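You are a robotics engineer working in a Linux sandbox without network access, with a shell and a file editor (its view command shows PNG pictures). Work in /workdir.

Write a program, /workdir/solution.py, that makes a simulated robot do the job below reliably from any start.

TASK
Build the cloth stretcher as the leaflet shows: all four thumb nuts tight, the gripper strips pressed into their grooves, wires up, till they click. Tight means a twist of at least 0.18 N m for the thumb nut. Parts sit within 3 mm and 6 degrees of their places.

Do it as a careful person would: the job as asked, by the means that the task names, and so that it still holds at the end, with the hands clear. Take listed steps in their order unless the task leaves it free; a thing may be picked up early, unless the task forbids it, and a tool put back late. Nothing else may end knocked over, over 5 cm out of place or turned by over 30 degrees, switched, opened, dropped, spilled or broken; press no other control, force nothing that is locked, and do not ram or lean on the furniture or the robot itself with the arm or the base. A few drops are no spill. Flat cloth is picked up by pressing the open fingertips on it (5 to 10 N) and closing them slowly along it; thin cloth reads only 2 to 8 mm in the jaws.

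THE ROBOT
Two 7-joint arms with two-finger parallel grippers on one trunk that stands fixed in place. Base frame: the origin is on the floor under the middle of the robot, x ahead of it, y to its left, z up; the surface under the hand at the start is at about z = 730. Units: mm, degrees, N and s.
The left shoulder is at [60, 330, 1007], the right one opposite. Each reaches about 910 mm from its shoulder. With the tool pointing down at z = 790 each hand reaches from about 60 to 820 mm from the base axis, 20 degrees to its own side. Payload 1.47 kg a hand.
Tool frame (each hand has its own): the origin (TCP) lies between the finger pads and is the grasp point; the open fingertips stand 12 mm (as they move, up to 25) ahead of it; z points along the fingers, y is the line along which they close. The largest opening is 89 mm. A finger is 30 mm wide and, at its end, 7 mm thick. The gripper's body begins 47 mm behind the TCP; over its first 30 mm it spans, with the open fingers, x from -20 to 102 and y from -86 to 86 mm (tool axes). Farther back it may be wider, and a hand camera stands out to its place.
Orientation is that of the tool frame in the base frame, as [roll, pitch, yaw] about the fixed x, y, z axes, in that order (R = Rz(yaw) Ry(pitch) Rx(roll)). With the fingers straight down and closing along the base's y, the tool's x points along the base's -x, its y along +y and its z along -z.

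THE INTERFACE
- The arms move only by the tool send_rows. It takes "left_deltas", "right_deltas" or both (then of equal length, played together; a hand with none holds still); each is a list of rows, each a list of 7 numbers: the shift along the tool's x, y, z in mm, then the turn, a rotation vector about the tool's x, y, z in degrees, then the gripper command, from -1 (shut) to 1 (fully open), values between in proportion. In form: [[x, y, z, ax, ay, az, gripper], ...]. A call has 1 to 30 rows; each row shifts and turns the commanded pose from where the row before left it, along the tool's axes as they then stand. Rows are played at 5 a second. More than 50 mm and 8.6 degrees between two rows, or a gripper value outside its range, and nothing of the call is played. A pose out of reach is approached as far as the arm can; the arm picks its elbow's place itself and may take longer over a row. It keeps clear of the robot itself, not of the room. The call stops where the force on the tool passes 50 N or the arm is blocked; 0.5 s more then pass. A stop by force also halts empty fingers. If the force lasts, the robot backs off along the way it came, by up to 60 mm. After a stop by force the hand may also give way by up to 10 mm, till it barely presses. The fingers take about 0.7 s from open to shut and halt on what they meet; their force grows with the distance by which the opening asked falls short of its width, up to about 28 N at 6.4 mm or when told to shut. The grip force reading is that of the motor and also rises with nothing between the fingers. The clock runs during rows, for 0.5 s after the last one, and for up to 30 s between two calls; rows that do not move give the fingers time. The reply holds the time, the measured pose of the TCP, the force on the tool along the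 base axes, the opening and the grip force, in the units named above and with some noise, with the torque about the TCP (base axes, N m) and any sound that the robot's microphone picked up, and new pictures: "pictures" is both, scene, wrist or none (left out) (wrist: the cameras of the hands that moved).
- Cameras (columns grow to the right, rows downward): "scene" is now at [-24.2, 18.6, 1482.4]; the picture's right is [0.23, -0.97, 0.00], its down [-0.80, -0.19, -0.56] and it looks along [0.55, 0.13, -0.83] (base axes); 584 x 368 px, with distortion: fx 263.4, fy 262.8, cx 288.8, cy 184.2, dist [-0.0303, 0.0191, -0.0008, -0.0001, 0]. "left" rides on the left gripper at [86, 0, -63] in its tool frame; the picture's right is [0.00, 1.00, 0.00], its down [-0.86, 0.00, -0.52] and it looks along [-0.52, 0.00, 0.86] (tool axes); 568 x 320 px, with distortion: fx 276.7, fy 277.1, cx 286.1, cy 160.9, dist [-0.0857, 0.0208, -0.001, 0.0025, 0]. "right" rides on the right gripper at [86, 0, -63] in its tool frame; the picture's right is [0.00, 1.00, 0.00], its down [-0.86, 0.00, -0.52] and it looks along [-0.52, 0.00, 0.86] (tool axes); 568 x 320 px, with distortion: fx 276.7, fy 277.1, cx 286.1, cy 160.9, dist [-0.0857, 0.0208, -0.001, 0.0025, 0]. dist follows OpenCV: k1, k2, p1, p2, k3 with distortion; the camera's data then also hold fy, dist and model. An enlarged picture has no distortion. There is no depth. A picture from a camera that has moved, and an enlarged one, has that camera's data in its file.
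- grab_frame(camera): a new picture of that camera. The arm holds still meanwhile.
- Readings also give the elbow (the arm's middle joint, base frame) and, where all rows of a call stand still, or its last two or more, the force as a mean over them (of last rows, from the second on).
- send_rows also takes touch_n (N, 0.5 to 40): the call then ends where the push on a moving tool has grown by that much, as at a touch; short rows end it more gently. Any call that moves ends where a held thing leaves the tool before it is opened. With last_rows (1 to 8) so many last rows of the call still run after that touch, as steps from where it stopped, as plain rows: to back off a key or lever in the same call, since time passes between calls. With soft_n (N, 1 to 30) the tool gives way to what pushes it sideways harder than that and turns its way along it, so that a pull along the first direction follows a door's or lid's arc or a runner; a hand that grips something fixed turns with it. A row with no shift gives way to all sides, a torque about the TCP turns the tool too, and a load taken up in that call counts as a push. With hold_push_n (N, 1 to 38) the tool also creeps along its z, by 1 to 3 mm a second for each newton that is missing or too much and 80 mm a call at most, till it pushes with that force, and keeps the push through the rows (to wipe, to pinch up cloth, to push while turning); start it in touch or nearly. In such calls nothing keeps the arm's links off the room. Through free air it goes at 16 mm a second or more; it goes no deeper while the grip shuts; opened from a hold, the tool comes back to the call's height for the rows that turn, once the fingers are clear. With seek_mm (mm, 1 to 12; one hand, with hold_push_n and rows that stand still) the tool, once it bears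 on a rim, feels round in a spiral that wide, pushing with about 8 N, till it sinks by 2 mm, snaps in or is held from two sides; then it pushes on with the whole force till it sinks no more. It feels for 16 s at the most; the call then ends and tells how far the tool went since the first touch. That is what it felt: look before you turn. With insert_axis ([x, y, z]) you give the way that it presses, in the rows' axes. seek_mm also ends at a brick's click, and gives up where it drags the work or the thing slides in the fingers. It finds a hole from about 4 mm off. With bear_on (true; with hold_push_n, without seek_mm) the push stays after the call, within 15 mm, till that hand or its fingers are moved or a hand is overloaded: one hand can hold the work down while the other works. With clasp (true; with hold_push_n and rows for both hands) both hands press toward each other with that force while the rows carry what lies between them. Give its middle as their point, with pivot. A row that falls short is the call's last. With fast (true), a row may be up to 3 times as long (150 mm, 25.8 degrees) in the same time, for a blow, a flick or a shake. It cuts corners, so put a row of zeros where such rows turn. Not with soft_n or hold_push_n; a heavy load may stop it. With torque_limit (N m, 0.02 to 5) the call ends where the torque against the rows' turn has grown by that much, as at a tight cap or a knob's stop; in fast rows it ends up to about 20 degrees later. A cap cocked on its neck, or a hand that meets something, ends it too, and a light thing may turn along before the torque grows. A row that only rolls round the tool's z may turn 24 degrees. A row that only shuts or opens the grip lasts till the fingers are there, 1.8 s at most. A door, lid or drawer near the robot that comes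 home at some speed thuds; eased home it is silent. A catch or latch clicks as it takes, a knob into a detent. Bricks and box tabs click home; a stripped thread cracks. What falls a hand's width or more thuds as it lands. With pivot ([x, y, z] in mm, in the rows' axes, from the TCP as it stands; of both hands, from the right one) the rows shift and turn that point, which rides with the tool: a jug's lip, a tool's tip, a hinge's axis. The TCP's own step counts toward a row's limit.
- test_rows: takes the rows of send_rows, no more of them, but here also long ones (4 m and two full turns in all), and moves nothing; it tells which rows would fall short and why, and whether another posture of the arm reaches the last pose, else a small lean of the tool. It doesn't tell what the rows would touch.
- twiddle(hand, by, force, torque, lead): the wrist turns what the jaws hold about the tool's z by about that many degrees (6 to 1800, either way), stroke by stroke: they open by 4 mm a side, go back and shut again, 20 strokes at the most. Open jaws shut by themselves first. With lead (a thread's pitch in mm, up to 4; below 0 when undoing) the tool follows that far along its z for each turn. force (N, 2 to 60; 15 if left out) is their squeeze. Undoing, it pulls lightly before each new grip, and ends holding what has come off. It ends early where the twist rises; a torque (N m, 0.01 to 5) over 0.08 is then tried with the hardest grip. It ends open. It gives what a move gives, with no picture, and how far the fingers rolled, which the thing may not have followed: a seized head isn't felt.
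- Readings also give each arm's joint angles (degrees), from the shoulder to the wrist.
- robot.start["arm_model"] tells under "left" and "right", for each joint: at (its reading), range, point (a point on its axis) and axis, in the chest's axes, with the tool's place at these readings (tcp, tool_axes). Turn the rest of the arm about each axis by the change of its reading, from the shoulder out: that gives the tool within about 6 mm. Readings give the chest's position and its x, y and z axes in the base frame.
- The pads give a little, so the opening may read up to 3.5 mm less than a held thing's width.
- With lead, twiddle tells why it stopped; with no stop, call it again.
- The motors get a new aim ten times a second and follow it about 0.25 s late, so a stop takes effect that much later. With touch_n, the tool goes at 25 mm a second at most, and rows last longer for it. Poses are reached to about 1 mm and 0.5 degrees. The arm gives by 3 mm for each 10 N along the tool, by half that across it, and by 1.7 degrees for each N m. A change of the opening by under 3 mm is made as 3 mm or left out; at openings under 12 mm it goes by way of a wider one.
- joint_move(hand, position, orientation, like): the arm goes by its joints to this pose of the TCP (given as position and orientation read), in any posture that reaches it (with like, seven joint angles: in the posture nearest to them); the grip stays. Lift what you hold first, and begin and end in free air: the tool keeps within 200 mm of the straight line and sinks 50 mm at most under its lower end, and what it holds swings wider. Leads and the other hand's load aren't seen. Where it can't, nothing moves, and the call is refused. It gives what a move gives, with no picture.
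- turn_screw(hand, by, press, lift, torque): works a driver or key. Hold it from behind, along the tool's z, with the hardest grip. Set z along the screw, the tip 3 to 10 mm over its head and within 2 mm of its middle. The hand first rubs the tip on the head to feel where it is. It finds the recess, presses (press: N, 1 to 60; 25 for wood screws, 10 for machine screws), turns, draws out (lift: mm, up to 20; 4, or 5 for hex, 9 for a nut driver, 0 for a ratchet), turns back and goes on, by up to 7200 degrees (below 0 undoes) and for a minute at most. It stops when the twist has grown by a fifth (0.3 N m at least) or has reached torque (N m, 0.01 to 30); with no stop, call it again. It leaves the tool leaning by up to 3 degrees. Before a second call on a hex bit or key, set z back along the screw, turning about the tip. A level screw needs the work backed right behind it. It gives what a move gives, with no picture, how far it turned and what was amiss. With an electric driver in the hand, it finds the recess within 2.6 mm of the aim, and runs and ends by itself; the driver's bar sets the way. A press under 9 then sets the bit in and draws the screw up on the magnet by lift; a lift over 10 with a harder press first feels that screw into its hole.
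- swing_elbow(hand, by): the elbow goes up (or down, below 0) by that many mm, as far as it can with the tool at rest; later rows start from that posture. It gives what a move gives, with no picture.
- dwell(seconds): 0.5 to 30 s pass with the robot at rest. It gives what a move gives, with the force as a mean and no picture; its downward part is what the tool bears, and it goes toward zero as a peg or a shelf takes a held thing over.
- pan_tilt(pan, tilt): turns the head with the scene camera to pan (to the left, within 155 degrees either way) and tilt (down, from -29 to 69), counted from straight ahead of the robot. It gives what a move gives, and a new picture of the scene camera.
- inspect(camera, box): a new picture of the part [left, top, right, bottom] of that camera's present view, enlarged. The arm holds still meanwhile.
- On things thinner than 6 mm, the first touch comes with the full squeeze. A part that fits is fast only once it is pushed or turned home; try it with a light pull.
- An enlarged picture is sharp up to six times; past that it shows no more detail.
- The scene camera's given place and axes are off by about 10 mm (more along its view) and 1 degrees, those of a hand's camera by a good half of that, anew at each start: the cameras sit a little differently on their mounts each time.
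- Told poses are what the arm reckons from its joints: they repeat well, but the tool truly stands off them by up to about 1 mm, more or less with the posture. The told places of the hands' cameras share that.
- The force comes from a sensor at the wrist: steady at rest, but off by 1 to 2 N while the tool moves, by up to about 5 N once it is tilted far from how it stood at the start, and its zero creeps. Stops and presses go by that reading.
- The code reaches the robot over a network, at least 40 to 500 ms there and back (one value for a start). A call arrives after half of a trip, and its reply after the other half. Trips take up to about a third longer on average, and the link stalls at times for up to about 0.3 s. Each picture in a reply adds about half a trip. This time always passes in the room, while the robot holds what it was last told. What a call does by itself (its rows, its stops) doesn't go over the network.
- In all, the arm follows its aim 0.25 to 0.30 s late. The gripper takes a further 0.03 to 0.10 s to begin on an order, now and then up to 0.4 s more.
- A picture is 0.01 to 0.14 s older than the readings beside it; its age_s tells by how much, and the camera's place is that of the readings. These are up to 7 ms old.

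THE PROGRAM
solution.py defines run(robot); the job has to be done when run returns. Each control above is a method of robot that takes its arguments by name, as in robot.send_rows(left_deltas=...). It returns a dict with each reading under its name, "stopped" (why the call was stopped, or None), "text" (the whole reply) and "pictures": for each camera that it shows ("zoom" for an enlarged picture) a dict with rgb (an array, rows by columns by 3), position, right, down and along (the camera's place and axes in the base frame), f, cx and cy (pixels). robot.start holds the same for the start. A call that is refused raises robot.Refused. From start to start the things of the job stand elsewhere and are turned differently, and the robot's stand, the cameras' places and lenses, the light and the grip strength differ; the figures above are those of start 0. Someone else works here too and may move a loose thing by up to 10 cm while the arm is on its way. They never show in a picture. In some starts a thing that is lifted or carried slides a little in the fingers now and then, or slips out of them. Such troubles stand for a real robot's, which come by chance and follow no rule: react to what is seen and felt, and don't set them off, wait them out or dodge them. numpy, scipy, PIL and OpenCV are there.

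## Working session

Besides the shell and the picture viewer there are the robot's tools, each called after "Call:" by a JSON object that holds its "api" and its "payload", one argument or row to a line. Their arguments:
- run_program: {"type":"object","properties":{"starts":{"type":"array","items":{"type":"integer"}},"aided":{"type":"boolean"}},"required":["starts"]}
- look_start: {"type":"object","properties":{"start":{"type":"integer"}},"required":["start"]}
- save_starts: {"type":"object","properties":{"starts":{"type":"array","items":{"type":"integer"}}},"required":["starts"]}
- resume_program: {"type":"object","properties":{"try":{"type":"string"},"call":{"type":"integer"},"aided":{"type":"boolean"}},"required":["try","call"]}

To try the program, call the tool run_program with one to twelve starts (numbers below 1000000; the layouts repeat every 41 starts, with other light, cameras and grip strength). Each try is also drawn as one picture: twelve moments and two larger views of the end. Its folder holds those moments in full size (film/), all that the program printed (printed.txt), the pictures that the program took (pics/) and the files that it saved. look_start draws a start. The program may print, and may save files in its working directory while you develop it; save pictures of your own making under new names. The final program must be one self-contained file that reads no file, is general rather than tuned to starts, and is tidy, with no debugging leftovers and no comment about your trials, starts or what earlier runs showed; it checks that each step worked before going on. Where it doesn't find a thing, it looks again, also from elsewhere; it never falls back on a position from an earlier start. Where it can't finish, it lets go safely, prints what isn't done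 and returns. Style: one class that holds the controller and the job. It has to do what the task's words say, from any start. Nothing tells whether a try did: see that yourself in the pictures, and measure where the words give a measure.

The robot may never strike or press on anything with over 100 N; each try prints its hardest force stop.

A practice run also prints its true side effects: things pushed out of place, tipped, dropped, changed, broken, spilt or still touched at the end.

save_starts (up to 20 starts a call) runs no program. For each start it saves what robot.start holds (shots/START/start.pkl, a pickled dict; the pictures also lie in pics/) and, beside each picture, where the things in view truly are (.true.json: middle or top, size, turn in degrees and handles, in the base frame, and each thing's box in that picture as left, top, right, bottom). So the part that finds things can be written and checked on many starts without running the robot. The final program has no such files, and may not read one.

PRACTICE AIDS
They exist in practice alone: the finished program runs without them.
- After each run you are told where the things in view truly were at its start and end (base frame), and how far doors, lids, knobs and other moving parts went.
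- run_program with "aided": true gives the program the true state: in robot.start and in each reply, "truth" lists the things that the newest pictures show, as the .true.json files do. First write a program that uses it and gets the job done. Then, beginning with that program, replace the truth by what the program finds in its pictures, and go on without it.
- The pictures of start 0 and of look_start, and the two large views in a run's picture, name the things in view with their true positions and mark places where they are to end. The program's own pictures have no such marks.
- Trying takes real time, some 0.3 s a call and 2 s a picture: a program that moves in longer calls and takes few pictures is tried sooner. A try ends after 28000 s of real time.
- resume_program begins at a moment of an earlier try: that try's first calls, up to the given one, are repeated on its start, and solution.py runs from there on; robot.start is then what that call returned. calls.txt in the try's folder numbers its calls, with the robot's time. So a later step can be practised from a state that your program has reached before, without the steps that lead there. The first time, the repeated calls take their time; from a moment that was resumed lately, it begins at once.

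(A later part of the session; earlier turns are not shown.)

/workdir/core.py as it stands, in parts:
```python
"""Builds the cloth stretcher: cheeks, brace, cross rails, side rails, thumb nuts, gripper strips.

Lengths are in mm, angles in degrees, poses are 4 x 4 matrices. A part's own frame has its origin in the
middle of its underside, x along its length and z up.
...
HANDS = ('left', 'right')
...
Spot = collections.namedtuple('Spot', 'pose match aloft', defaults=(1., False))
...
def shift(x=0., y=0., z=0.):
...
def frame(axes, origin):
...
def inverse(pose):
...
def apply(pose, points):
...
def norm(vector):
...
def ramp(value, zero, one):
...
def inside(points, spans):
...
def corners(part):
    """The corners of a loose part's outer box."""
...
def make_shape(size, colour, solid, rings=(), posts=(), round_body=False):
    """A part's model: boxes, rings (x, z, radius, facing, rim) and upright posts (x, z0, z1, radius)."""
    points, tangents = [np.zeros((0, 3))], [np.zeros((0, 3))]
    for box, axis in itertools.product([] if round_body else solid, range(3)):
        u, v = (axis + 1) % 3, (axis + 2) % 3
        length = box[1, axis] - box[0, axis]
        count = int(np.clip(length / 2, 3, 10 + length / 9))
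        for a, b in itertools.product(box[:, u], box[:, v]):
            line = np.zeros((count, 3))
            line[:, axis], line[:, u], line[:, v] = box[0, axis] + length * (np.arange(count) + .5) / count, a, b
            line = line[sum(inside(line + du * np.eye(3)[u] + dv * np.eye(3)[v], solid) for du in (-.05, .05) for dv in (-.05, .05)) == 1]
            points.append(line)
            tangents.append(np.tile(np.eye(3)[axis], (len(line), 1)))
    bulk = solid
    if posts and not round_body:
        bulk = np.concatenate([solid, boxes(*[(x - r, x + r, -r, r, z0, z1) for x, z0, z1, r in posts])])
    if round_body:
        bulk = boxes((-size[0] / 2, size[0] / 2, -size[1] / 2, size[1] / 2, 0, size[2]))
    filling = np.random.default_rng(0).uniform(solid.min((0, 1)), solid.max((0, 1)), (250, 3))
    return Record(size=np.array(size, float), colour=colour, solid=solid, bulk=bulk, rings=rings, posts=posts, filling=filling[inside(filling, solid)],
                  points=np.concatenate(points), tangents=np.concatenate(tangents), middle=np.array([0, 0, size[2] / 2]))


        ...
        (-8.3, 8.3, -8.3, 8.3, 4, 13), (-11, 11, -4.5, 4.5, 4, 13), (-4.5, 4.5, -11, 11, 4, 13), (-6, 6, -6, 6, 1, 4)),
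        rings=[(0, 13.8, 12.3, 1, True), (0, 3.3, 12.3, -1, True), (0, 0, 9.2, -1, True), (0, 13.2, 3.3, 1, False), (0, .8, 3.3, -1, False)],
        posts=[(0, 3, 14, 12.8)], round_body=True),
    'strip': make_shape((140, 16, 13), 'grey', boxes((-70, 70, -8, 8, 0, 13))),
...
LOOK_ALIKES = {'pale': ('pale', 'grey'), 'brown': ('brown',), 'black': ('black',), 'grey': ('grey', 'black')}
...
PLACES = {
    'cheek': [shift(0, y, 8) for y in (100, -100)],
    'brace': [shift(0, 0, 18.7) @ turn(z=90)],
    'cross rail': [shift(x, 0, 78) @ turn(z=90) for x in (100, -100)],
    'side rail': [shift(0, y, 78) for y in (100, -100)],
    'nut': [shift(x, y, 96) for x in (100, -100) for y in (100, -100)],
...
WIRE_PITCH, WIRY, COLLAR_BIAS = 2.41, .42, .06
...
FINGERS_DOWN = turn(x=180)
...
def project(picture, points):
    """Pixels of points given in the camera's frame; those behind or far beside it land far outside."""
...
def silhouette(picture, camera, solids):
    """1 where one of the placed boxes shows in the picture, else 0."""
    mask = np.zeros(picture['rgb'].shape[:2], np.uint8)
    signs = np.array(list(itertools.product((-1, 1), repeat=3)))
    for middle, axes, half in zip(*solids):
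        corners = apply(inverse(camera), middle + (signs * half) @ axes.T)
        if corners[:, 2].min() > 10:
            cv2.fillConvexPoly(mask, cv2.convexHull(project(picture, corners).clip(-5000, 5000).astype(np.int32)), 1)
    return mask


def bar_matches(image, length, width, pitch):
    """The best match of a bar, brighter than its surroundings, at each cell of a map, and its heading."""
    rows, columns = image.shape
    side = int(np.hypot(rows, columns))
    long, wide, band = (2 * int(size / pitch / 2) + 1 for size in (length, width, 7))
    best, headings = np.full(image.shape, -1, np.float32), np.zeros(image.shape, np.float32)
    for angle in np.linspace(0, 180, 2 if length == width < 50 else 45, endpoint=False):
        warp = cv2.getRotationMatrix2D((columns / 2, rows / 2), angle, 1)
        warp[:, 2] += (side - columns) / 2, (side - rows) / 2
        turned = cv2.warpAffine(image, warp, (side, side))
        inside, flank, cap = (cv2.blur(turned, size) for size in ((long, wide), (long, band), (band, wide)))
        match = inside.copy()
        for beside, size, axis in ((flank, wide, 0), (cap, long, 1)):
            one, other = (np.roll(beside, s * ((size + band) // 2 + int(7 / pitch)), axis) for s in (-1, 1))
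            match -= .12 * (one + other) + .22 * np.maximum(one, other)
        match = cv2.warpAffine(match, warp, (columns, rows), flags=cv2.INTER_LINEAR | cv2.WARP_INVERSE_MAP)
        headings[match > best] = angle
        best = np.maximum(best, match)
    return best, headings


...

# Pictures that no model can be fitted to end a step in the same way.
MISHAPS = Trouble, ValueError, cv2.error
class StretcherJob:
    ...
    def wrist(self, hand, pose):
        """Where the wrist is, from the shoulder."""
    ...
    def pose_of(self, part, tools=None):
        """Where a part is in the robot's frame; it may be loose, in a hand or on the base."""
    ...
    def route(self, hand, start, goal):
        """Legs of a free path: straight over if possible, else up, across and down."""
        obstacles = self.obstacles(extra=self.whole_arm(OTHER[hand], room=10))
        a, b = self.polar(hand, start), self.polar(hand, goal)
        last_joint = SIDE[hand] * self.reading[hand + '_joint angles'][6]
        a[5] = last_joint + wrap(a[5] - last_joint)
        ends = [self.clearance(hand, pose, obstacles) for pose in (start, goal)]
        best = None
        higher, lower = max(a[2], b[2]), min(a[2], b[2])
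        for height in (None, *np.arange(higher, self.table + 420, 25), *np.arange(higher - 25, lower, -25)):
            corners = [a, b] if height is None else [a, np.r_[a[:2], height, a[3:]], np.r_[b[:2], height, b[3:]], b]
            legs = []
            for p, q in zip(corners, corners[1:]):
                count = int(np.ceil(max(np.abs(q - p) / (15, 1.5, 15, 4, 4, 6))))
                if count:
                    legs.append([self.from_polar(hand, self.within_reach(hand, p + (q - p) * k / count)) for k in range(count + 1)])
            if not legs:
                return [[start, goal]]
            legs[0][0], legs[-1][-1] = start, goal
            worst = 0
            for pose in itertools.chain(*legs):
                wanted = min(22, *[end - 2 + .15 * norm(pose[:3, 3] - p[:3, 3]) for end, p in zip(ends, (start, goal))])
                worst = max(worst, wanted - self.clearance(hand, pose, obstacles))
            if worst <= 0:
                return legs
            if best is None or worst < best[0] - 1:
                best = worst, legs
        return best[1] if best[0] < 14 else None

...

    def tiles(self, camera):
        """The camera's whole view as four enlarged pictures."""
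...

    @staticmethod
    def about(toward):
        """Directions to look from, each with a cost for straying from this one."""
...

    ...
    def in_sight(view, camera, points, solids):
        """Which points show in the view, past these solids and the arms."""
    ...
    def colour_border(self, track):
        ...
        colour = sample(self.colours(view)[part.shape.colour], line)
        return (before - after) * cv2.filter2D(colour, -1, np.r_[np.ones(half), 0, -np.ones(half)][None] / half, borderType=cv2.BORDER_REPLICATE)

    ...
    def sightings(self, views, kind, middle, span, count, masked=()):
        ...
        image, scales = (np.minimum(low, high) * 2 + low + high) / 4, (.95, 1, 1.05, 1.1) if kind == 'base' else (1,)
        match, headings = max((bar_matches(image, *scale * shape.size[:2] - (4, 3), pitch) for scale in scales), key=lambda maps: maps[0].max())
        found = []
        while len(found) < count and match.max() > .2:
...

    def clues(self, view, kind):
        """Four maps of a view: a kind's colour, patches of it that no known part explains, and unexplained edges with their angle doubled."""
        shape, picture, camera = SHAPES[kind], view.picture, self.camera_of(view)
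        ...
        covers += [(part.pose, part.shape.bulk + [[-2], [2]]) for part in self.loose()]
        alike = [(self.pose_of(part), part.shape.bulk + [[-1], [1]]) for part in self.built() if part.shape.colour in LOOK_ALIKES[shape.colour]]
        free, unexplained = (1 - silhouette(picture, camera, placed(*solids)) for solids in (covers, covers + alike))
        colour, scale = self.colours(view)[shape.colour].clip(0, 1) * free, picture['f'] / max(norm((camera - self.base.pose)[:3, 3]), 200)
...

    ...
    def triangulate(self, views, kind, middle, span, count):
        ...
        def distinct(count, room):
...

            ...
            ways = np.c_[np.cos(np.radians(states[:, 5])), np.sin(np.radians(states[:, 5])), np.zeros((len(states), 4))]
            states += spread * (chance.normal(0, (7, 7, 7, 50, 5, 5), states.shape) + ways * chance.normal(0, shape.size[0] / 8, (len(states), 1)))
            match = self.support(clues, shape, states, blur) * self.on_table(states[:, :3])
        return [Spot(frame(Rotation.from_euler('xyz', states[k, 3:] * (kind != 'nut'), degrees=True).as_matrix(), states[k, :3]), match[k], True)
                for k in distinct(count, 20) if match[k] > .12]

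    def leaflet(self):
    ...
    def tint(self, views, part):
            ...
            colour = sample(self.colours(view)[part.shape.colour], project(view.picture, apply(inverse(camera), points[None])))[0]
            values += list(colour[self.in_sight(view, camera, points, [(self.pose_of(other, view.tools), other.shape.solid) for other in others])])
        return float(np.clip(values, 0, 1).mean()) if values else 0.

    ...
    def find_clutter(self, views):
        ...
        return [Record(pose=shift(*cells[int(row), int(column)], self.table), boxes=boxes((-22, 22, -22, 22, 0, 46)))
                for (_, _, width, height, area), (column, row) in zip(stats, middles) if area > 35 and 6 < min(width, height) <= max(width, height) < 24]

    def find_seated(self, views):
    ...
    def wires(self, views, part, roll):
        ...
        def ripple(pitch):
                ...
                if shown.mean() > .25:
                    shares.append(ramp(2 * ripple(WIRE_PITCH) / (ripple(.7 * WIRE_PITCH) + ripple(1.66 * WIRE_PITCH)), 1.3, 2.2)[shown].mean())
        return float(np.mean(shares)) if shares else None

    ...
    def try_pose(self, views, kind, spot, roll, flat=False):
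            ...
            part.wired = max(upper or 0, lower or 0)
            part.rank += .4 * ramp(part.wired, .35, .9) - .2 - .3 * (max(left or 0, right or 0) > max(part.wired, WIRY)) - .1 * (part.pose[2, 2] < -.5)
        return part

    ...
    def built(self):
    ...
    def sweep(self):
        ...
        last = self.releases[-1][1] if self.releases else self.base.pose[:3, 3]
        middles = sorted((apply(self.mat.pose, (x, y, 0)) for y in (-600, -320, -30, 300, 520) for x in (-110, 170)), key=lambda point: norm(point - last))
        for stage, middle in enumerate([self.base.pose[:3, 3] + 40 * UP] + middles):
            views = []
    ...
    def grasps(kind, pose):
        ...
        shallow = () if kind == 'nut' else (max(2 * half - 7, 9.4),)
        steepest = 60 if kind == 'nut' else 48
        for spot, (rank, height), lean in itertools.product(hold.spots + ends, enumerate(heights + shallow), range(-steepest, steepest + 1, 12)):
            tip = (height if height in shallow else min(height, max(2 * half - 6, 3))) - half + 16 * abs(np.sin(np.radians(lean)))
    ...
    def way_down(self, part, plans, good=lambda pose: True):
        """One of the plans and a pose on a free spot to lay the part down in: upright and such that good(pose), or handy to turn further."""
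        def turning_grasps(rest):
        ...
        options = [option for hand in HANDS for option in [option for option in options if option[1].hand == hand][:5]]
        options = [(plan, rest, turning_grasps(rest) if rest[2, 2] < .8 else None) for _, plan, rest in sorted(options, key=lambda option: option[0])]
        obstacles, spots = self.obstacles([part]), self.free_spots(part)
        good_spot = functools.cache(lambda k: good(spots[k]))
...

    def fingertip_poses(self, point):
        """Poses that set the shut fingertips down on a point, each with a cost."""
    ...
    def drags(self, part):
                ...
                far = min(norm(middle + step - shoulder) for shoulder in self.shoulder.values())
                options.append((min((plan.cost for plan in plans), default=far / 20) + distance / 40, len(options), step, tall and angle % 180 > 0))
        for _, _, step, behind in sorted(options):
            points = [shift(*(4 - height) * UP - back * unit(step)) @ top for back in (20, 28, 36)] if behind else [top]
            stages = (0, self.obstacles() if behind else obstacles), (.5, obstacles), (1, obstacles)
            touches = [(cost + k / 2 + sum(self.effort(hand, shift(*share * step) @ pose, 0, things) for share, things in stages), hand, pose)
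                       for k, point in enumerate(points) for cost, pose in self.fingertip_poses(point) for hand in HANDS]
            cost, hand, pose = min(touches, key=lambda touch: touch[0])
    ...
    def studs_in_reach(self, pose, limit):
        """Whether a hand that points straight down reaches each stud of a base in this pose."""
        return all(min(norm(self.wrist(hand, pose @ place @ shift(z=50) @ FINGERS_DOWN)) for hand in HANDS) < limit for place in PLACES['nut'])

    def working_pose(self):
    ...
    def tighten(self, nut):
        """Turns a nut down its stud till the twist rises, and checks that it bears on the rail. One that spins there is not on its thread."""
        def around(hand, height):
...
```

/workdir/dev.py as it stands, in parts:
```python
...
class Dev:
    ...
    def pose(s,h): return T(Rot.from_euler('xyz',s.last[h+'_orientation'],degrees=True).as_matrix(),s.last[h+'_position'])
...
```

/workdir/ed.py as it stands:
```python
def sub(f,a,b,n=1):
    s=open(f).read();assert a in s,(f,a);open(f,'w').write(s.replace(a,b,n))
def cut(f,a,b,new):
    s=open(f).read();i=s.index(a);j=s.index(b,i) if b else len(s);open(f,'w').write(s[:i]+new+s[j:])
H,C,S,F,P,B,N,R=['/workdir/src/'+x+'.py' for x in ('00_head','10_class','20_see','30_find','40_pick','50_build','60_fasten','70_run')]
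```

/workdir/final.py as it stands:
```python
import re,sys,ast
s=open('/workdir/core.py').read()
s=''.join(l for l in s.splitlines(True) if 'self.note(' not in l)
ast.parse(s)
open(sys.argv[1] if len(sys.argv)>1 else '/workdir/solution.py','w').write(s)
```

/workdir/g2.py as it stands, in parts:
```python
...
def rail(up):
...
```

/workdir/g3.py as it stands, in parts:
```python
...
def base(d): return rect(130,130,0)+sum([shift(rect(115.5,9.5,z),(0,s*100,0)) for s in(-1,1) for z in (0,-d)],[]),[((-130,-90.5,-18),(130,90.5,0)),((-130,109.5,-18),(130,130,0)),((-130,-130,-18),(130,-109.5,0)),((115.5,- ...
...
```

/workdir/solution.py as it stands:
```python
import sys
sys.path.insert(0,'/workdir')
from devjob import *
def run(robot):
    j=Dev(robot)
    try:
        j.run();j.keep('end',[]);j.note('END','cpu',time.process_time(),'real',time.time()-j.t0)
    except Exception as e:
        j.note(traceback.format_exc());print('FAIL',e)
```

```bash
cd /workdir && cat > e30.py <<'E'
from ed import *
sub(H,'''"""Builds the cloth stretcher: cheeks, brace, cross rails, side rails, thumb nuts, gripper strips.

''','''"""Builds the cloth stretcher in the leaflet's order: cheeks, brace, cross rails, side rails, thumb nuts, gripper strips.

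The cameras are first corrected on the base. Each part is found by its colour, measured by fitting its edges to
close views, taken up, watched from three sides as it goes in, and checked once it is let go. The nuts are turned
till the twist rises, the strips pressed till they click. After a slip or a misfit the table is looked over anew.

''')
sub(H,"""bulk=bulk, rings=rings, posts=posts, filling=filling[inside(filling, solid)],
                  points=np.concatenate(points), tangents=np.concatenate(tangents), middle=np.array([0, 0, size[2] / 2]))""",
"""bulk=bulk, rings=rings, posts=posts,
                  filling=filling[inside(filling, solid)], points=np.concatenate(points), tangents=np.concatenate(tangents),
                  middle=np.array([0, 0, size[2] / 2]))""")
sub(H,"(0, 0, 9.2, -1, True), (0, 13.2","(0, 0, 9.2, -1, True),\n               (0, 13.2")
sub(H,"""        corners = apply(inverse(camera), middle + (signs * half) @ axes.T)
        if corners[:, 2].min() > 10:
            cv2.fillConvexPoly(mask, cv2.convexHull(project(picture, corners)""","""        points = apply(inverse(camera), middle + (signs * half) @ axes.T)
        if points[:, 2].min() > 10:
            cv2.fillConvexPoly(mask, cv2.convexHull(project(picture, points)""")
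sub(H,"        inside, flank, cap =","        match, flank, cap =")
sub(H,"        match = inside.copy()\n","")
sub(C,"            corners = [a, b] if height","            turns = [a, b] if height")
sub(C,"zip(corners, corners[1:])","zip(turns, turns[1:])")
sub(S,"""        return (before - after) * cv2.filter2D(colour, -1, np.r_[np.ones(half), 0, -np.ones(half)][None] / half, borderType""",
"""        kernel = np.r_[np.ones(half), 0, -np.ones(half)][None] / half
        return (before - after) * cv2.filter2D(colour, -1, kernel, borderType""")
sub(F,"""        match, headings = max((bar_matches(image, *scale * shape.size[:2] - (4, 3), pitch) for scale in scales), key=lambda maps: maps[0].max())
""","""        matches = [bar_matches(image, *scale * shape.size[:2] - (4, 3), pitch) for scale in scales]
        match, headings = max(matches, key=lambda maps: maps[0].max())
""")
sub(F,"""Four maps of a view: a kind's colour, patches of it that no known part explains, and unexplained edges with their angle doubled.""",
"""Maps of a view: a kind's colour, its patches that no known part explains, and unexplained edges (their angle doubled).""")
sub(F,"for part in self.built() if part.shape.colour in LOOK_ALIKES[shape.colour]]","for part in self.built()\n                 if part.shape.colour in LOOK_ALIKES[shape.colour]]")
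sub(F,"""            states += spread * (chance.normal(0, (7, 7, 7, 50, 5, 5), states.shape) + ways * chance.normal(0, shape.size[0] / 8, (len(states), 1)))
""","""            states += spread * chance.normal(0, (7, 7, 7, 50, 5, 5), states.shape)
            states += spread * ways * chance.normal(0, shape.size[0] / 8, (len(states), 1))
""")
sub(F,"""        return [Spot(frame(Rotation.from_euler('xyz', states[k, 3:] * (kind != 'nut'), degrees=True).as_matrix(), states[k, :3]), match[k], True)
                for k in distinct(count, 20) if match[k] > .12]
""","""        axes = Rotation.from_euler('xyz', states[:, 3:] * (kind != 'nut'), degrees=True).as_matrix()
        return [Spot(frame(axes[k], states[k, :3]), match[k], True) for k in distinct(count, 20) if match[k] > .12]
""")
sub(F,"""            values += list(colour[self.in_sight(view, camera, points, [(self.pose_of(other, view.tools), other.shape.solid) for other in others])])
""","""            solids = [(self.pose_of(other, view.tools), other.shape.solid) for other in others]
            values += list(colour[self.in_sight(view, camera, points, solids)])
""")
sub(F,"in zip(stats, middles) if area","in zip(stats, middles)\n                if area")
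sub(F,"""                    shares.append(ramp(2 * ripple(WIRE_PITCH) / (ripple(.7 * WIRE_PITCH) + ripple(1.66 * WIRE_PITCH)), 1.3, 2.2)[shown].mean())
""","""                    contrast = 2 * ripple(WIRE_PITCH) / (ripple(.7 * WIRE_PITCH) + ripple(1.66 * WIRE_PITCH))
                    shares.append(ramp(contrast, 1.3, 2.2)[shown].mean())
""")
sub(F,"""            part.rank += .4 * ramp(part.wired, .35, .9) - .2 - .3 * (max(left or 0, right or 0) > max(part.wired, WIRY)) - .1 * (part.pose[2, 2] < -.5)
""","""            sideways = max(left or 0, right or 0) > max(part.wired, WIRY)
            part.rank += .4 * ramp(part.wired, .35, .9) - .2 - .3 * sideways - .1 * (part.pose[2, 2] < -.5)
""")
sub(F,"""        middles = sorted((apply(self.mat.pose, (x, y, 0)) for y in (-600, -320, -30, 300, 520) for x in (-110, 170)), key=lambda point: norm(point - last))
""","""        middles = [apply(self.mat.pose, (x, y, 0)) for y in (-600, -320, -30, 300, 520) for x in (-110, 170)]
        middles.sort(key=lambda point: norm(point - last))
""")
sub(P,"""        steepest = 60 if kind == 'nut' else 48
""","""        leans = range(-60, 61, 12) if kind == 'nut' else range(-48, 49, 12)
""")
sub(P,"range(-steepest, steepest + 1, 12)","leans")
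sub(P,"One of the plans and a pose on a free spot to lay the part down in: upright and such that good(pose), or handy to turn further.",
"One of the plans and a free pose to lay the part down in: upright and such that good(pose), or handy to turn further.")
sub(P,"""        options = [(plan, rest, turning_grasps(rest) if rest[2, 2] < .8 else None) for _, plan, rest in sorted(options, key=lambda option: option[0])]
""","""        options.sort(key=lambda option: option[0])
        options = [(plan, rest, turning_grasps(rest) if rest[2, 2] < .8 else None) for _, plan, rest in options]
""")
sub(P,"""                options.append((min((plan.cost for plan in plans), default=far / 20) + distance / 40, len(options), step, tall and angle % 180 > 0))
""","""                cost = min((plan.cost for plan in plans), default=far / 20) + distance / 40
                options.append((cost, len(options), step, tall and angle % 180 > 0))
""")
sub(P,"""for share, things in stages), hand, pose)
                       for k""","""for share, things in stages),
                        hand, pose) for k""")
sub(P,"    def fingertip_poses(self, point):","    @staticmethod\n    def fingertip_poses(point):")
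sub(B,"""        return all(min(norm(self.wrist(hand, pose @ place @ shift(z=50) @ FINGERS_DOWN)) for hand in HANDS) < limit for place in PLACES['nut'])
""","""        tools = [pose @ place @ shift(z=50) @ FINGERS_DOWN for place in PLACES['nut']]
        return all(min(norm(self.wrist(hand, tool)) for hand in HANDS) < limit for tool in tools)
""")
sub(N,"Turns a nut down its stud till the twist rises, and checks that it bears on the rail. One that spins there is not on its thread.",
"Turns a nut down till the twist rises, and checks that it bears on the rail. One that spins there is off its thread.")
sub(C,"# Pictures that no model can be fitted to end a step in the same way.","# A picture that cannot be evaluated ends a step in the same way.")
E
cp core.py /tmp/core_before.py; python e30.py && python build.py && python final.py /tmp/fin.py && python lint.py /tmp/fin.py && python t51.py && diff /tmp/core_before.py core.py | grep -A12 "match, flank"
```

```text
unused def __init__
attrs never read set()
self attrs unknown set()
2267 lines; longest 140 ; over 140: 0 over 150 0
runs/041_start126/pics/294_right.json {share=0.26 count=54} {share=1.00 count=52} [ 0.11 -2.47 -0.72  0.08 -0.04 -0.47]
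runs/041_start126/pics/357_right.json {share=0.26 count=55} {share=1.00 count=58} [-0.21 -2.91 -1.01  0.19  0.1   0.  ]
runs/041_start126/pics/463_right.json {share=0.20 count=51} {share=1.00 count=51} [ 1.06  2.37 -0.9  -0.18 -0.06  0.07]
runs/041_start126/pics/542_right.json {share=0.15 count=56} {share=1.00 count=55} [ 0.65  3.04 -1.35 -0.24 -0.24 -0.16]
runs/041_start126/pics/625_right.json {share=0.20 count=56} {share=1.00 count=55} [ 0.94  3.25 -0.84 -0.1  -0.02  0.16]
>         match, flank, cap = (cv2.blur(turned, size) for size in ((long, wide), (long, band), (band, wide)))
395c400
< # Pictures that no model can be fitted to end a step in the same way.
---
> # A picture that cannot be evaluated ends a step in the same way.
608c613
<             corners = [a, b] if height is None else [a, np.r_[a[:2], height, a[3:]], np.r_[b[:2], height, b[3:]], b]
---
>             turns = [a, b] if height is None else [a, np.r_[a[:2], height, a[3:]], np.r_[b[:2], height, b[3:]], b]
610c615
<             for p, q in zip(corners, corners[1:]):
---
>             for p, q in zip(turns, turns[1:]):
```

```bash
cd /workdir && python final.py && cp solution.py fin_v1.py && grep -n -E "open\(|pickle|import |note\(" solution.py && python -c "import solution"
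```

```text
10:import collections
11:import contextlib
12:import functools
13:import itertools
14:from types import SimpleNamespace as Record
16:import cv2
17:import numpy as np
18:from scipy.spatial.transform import Rotation
```

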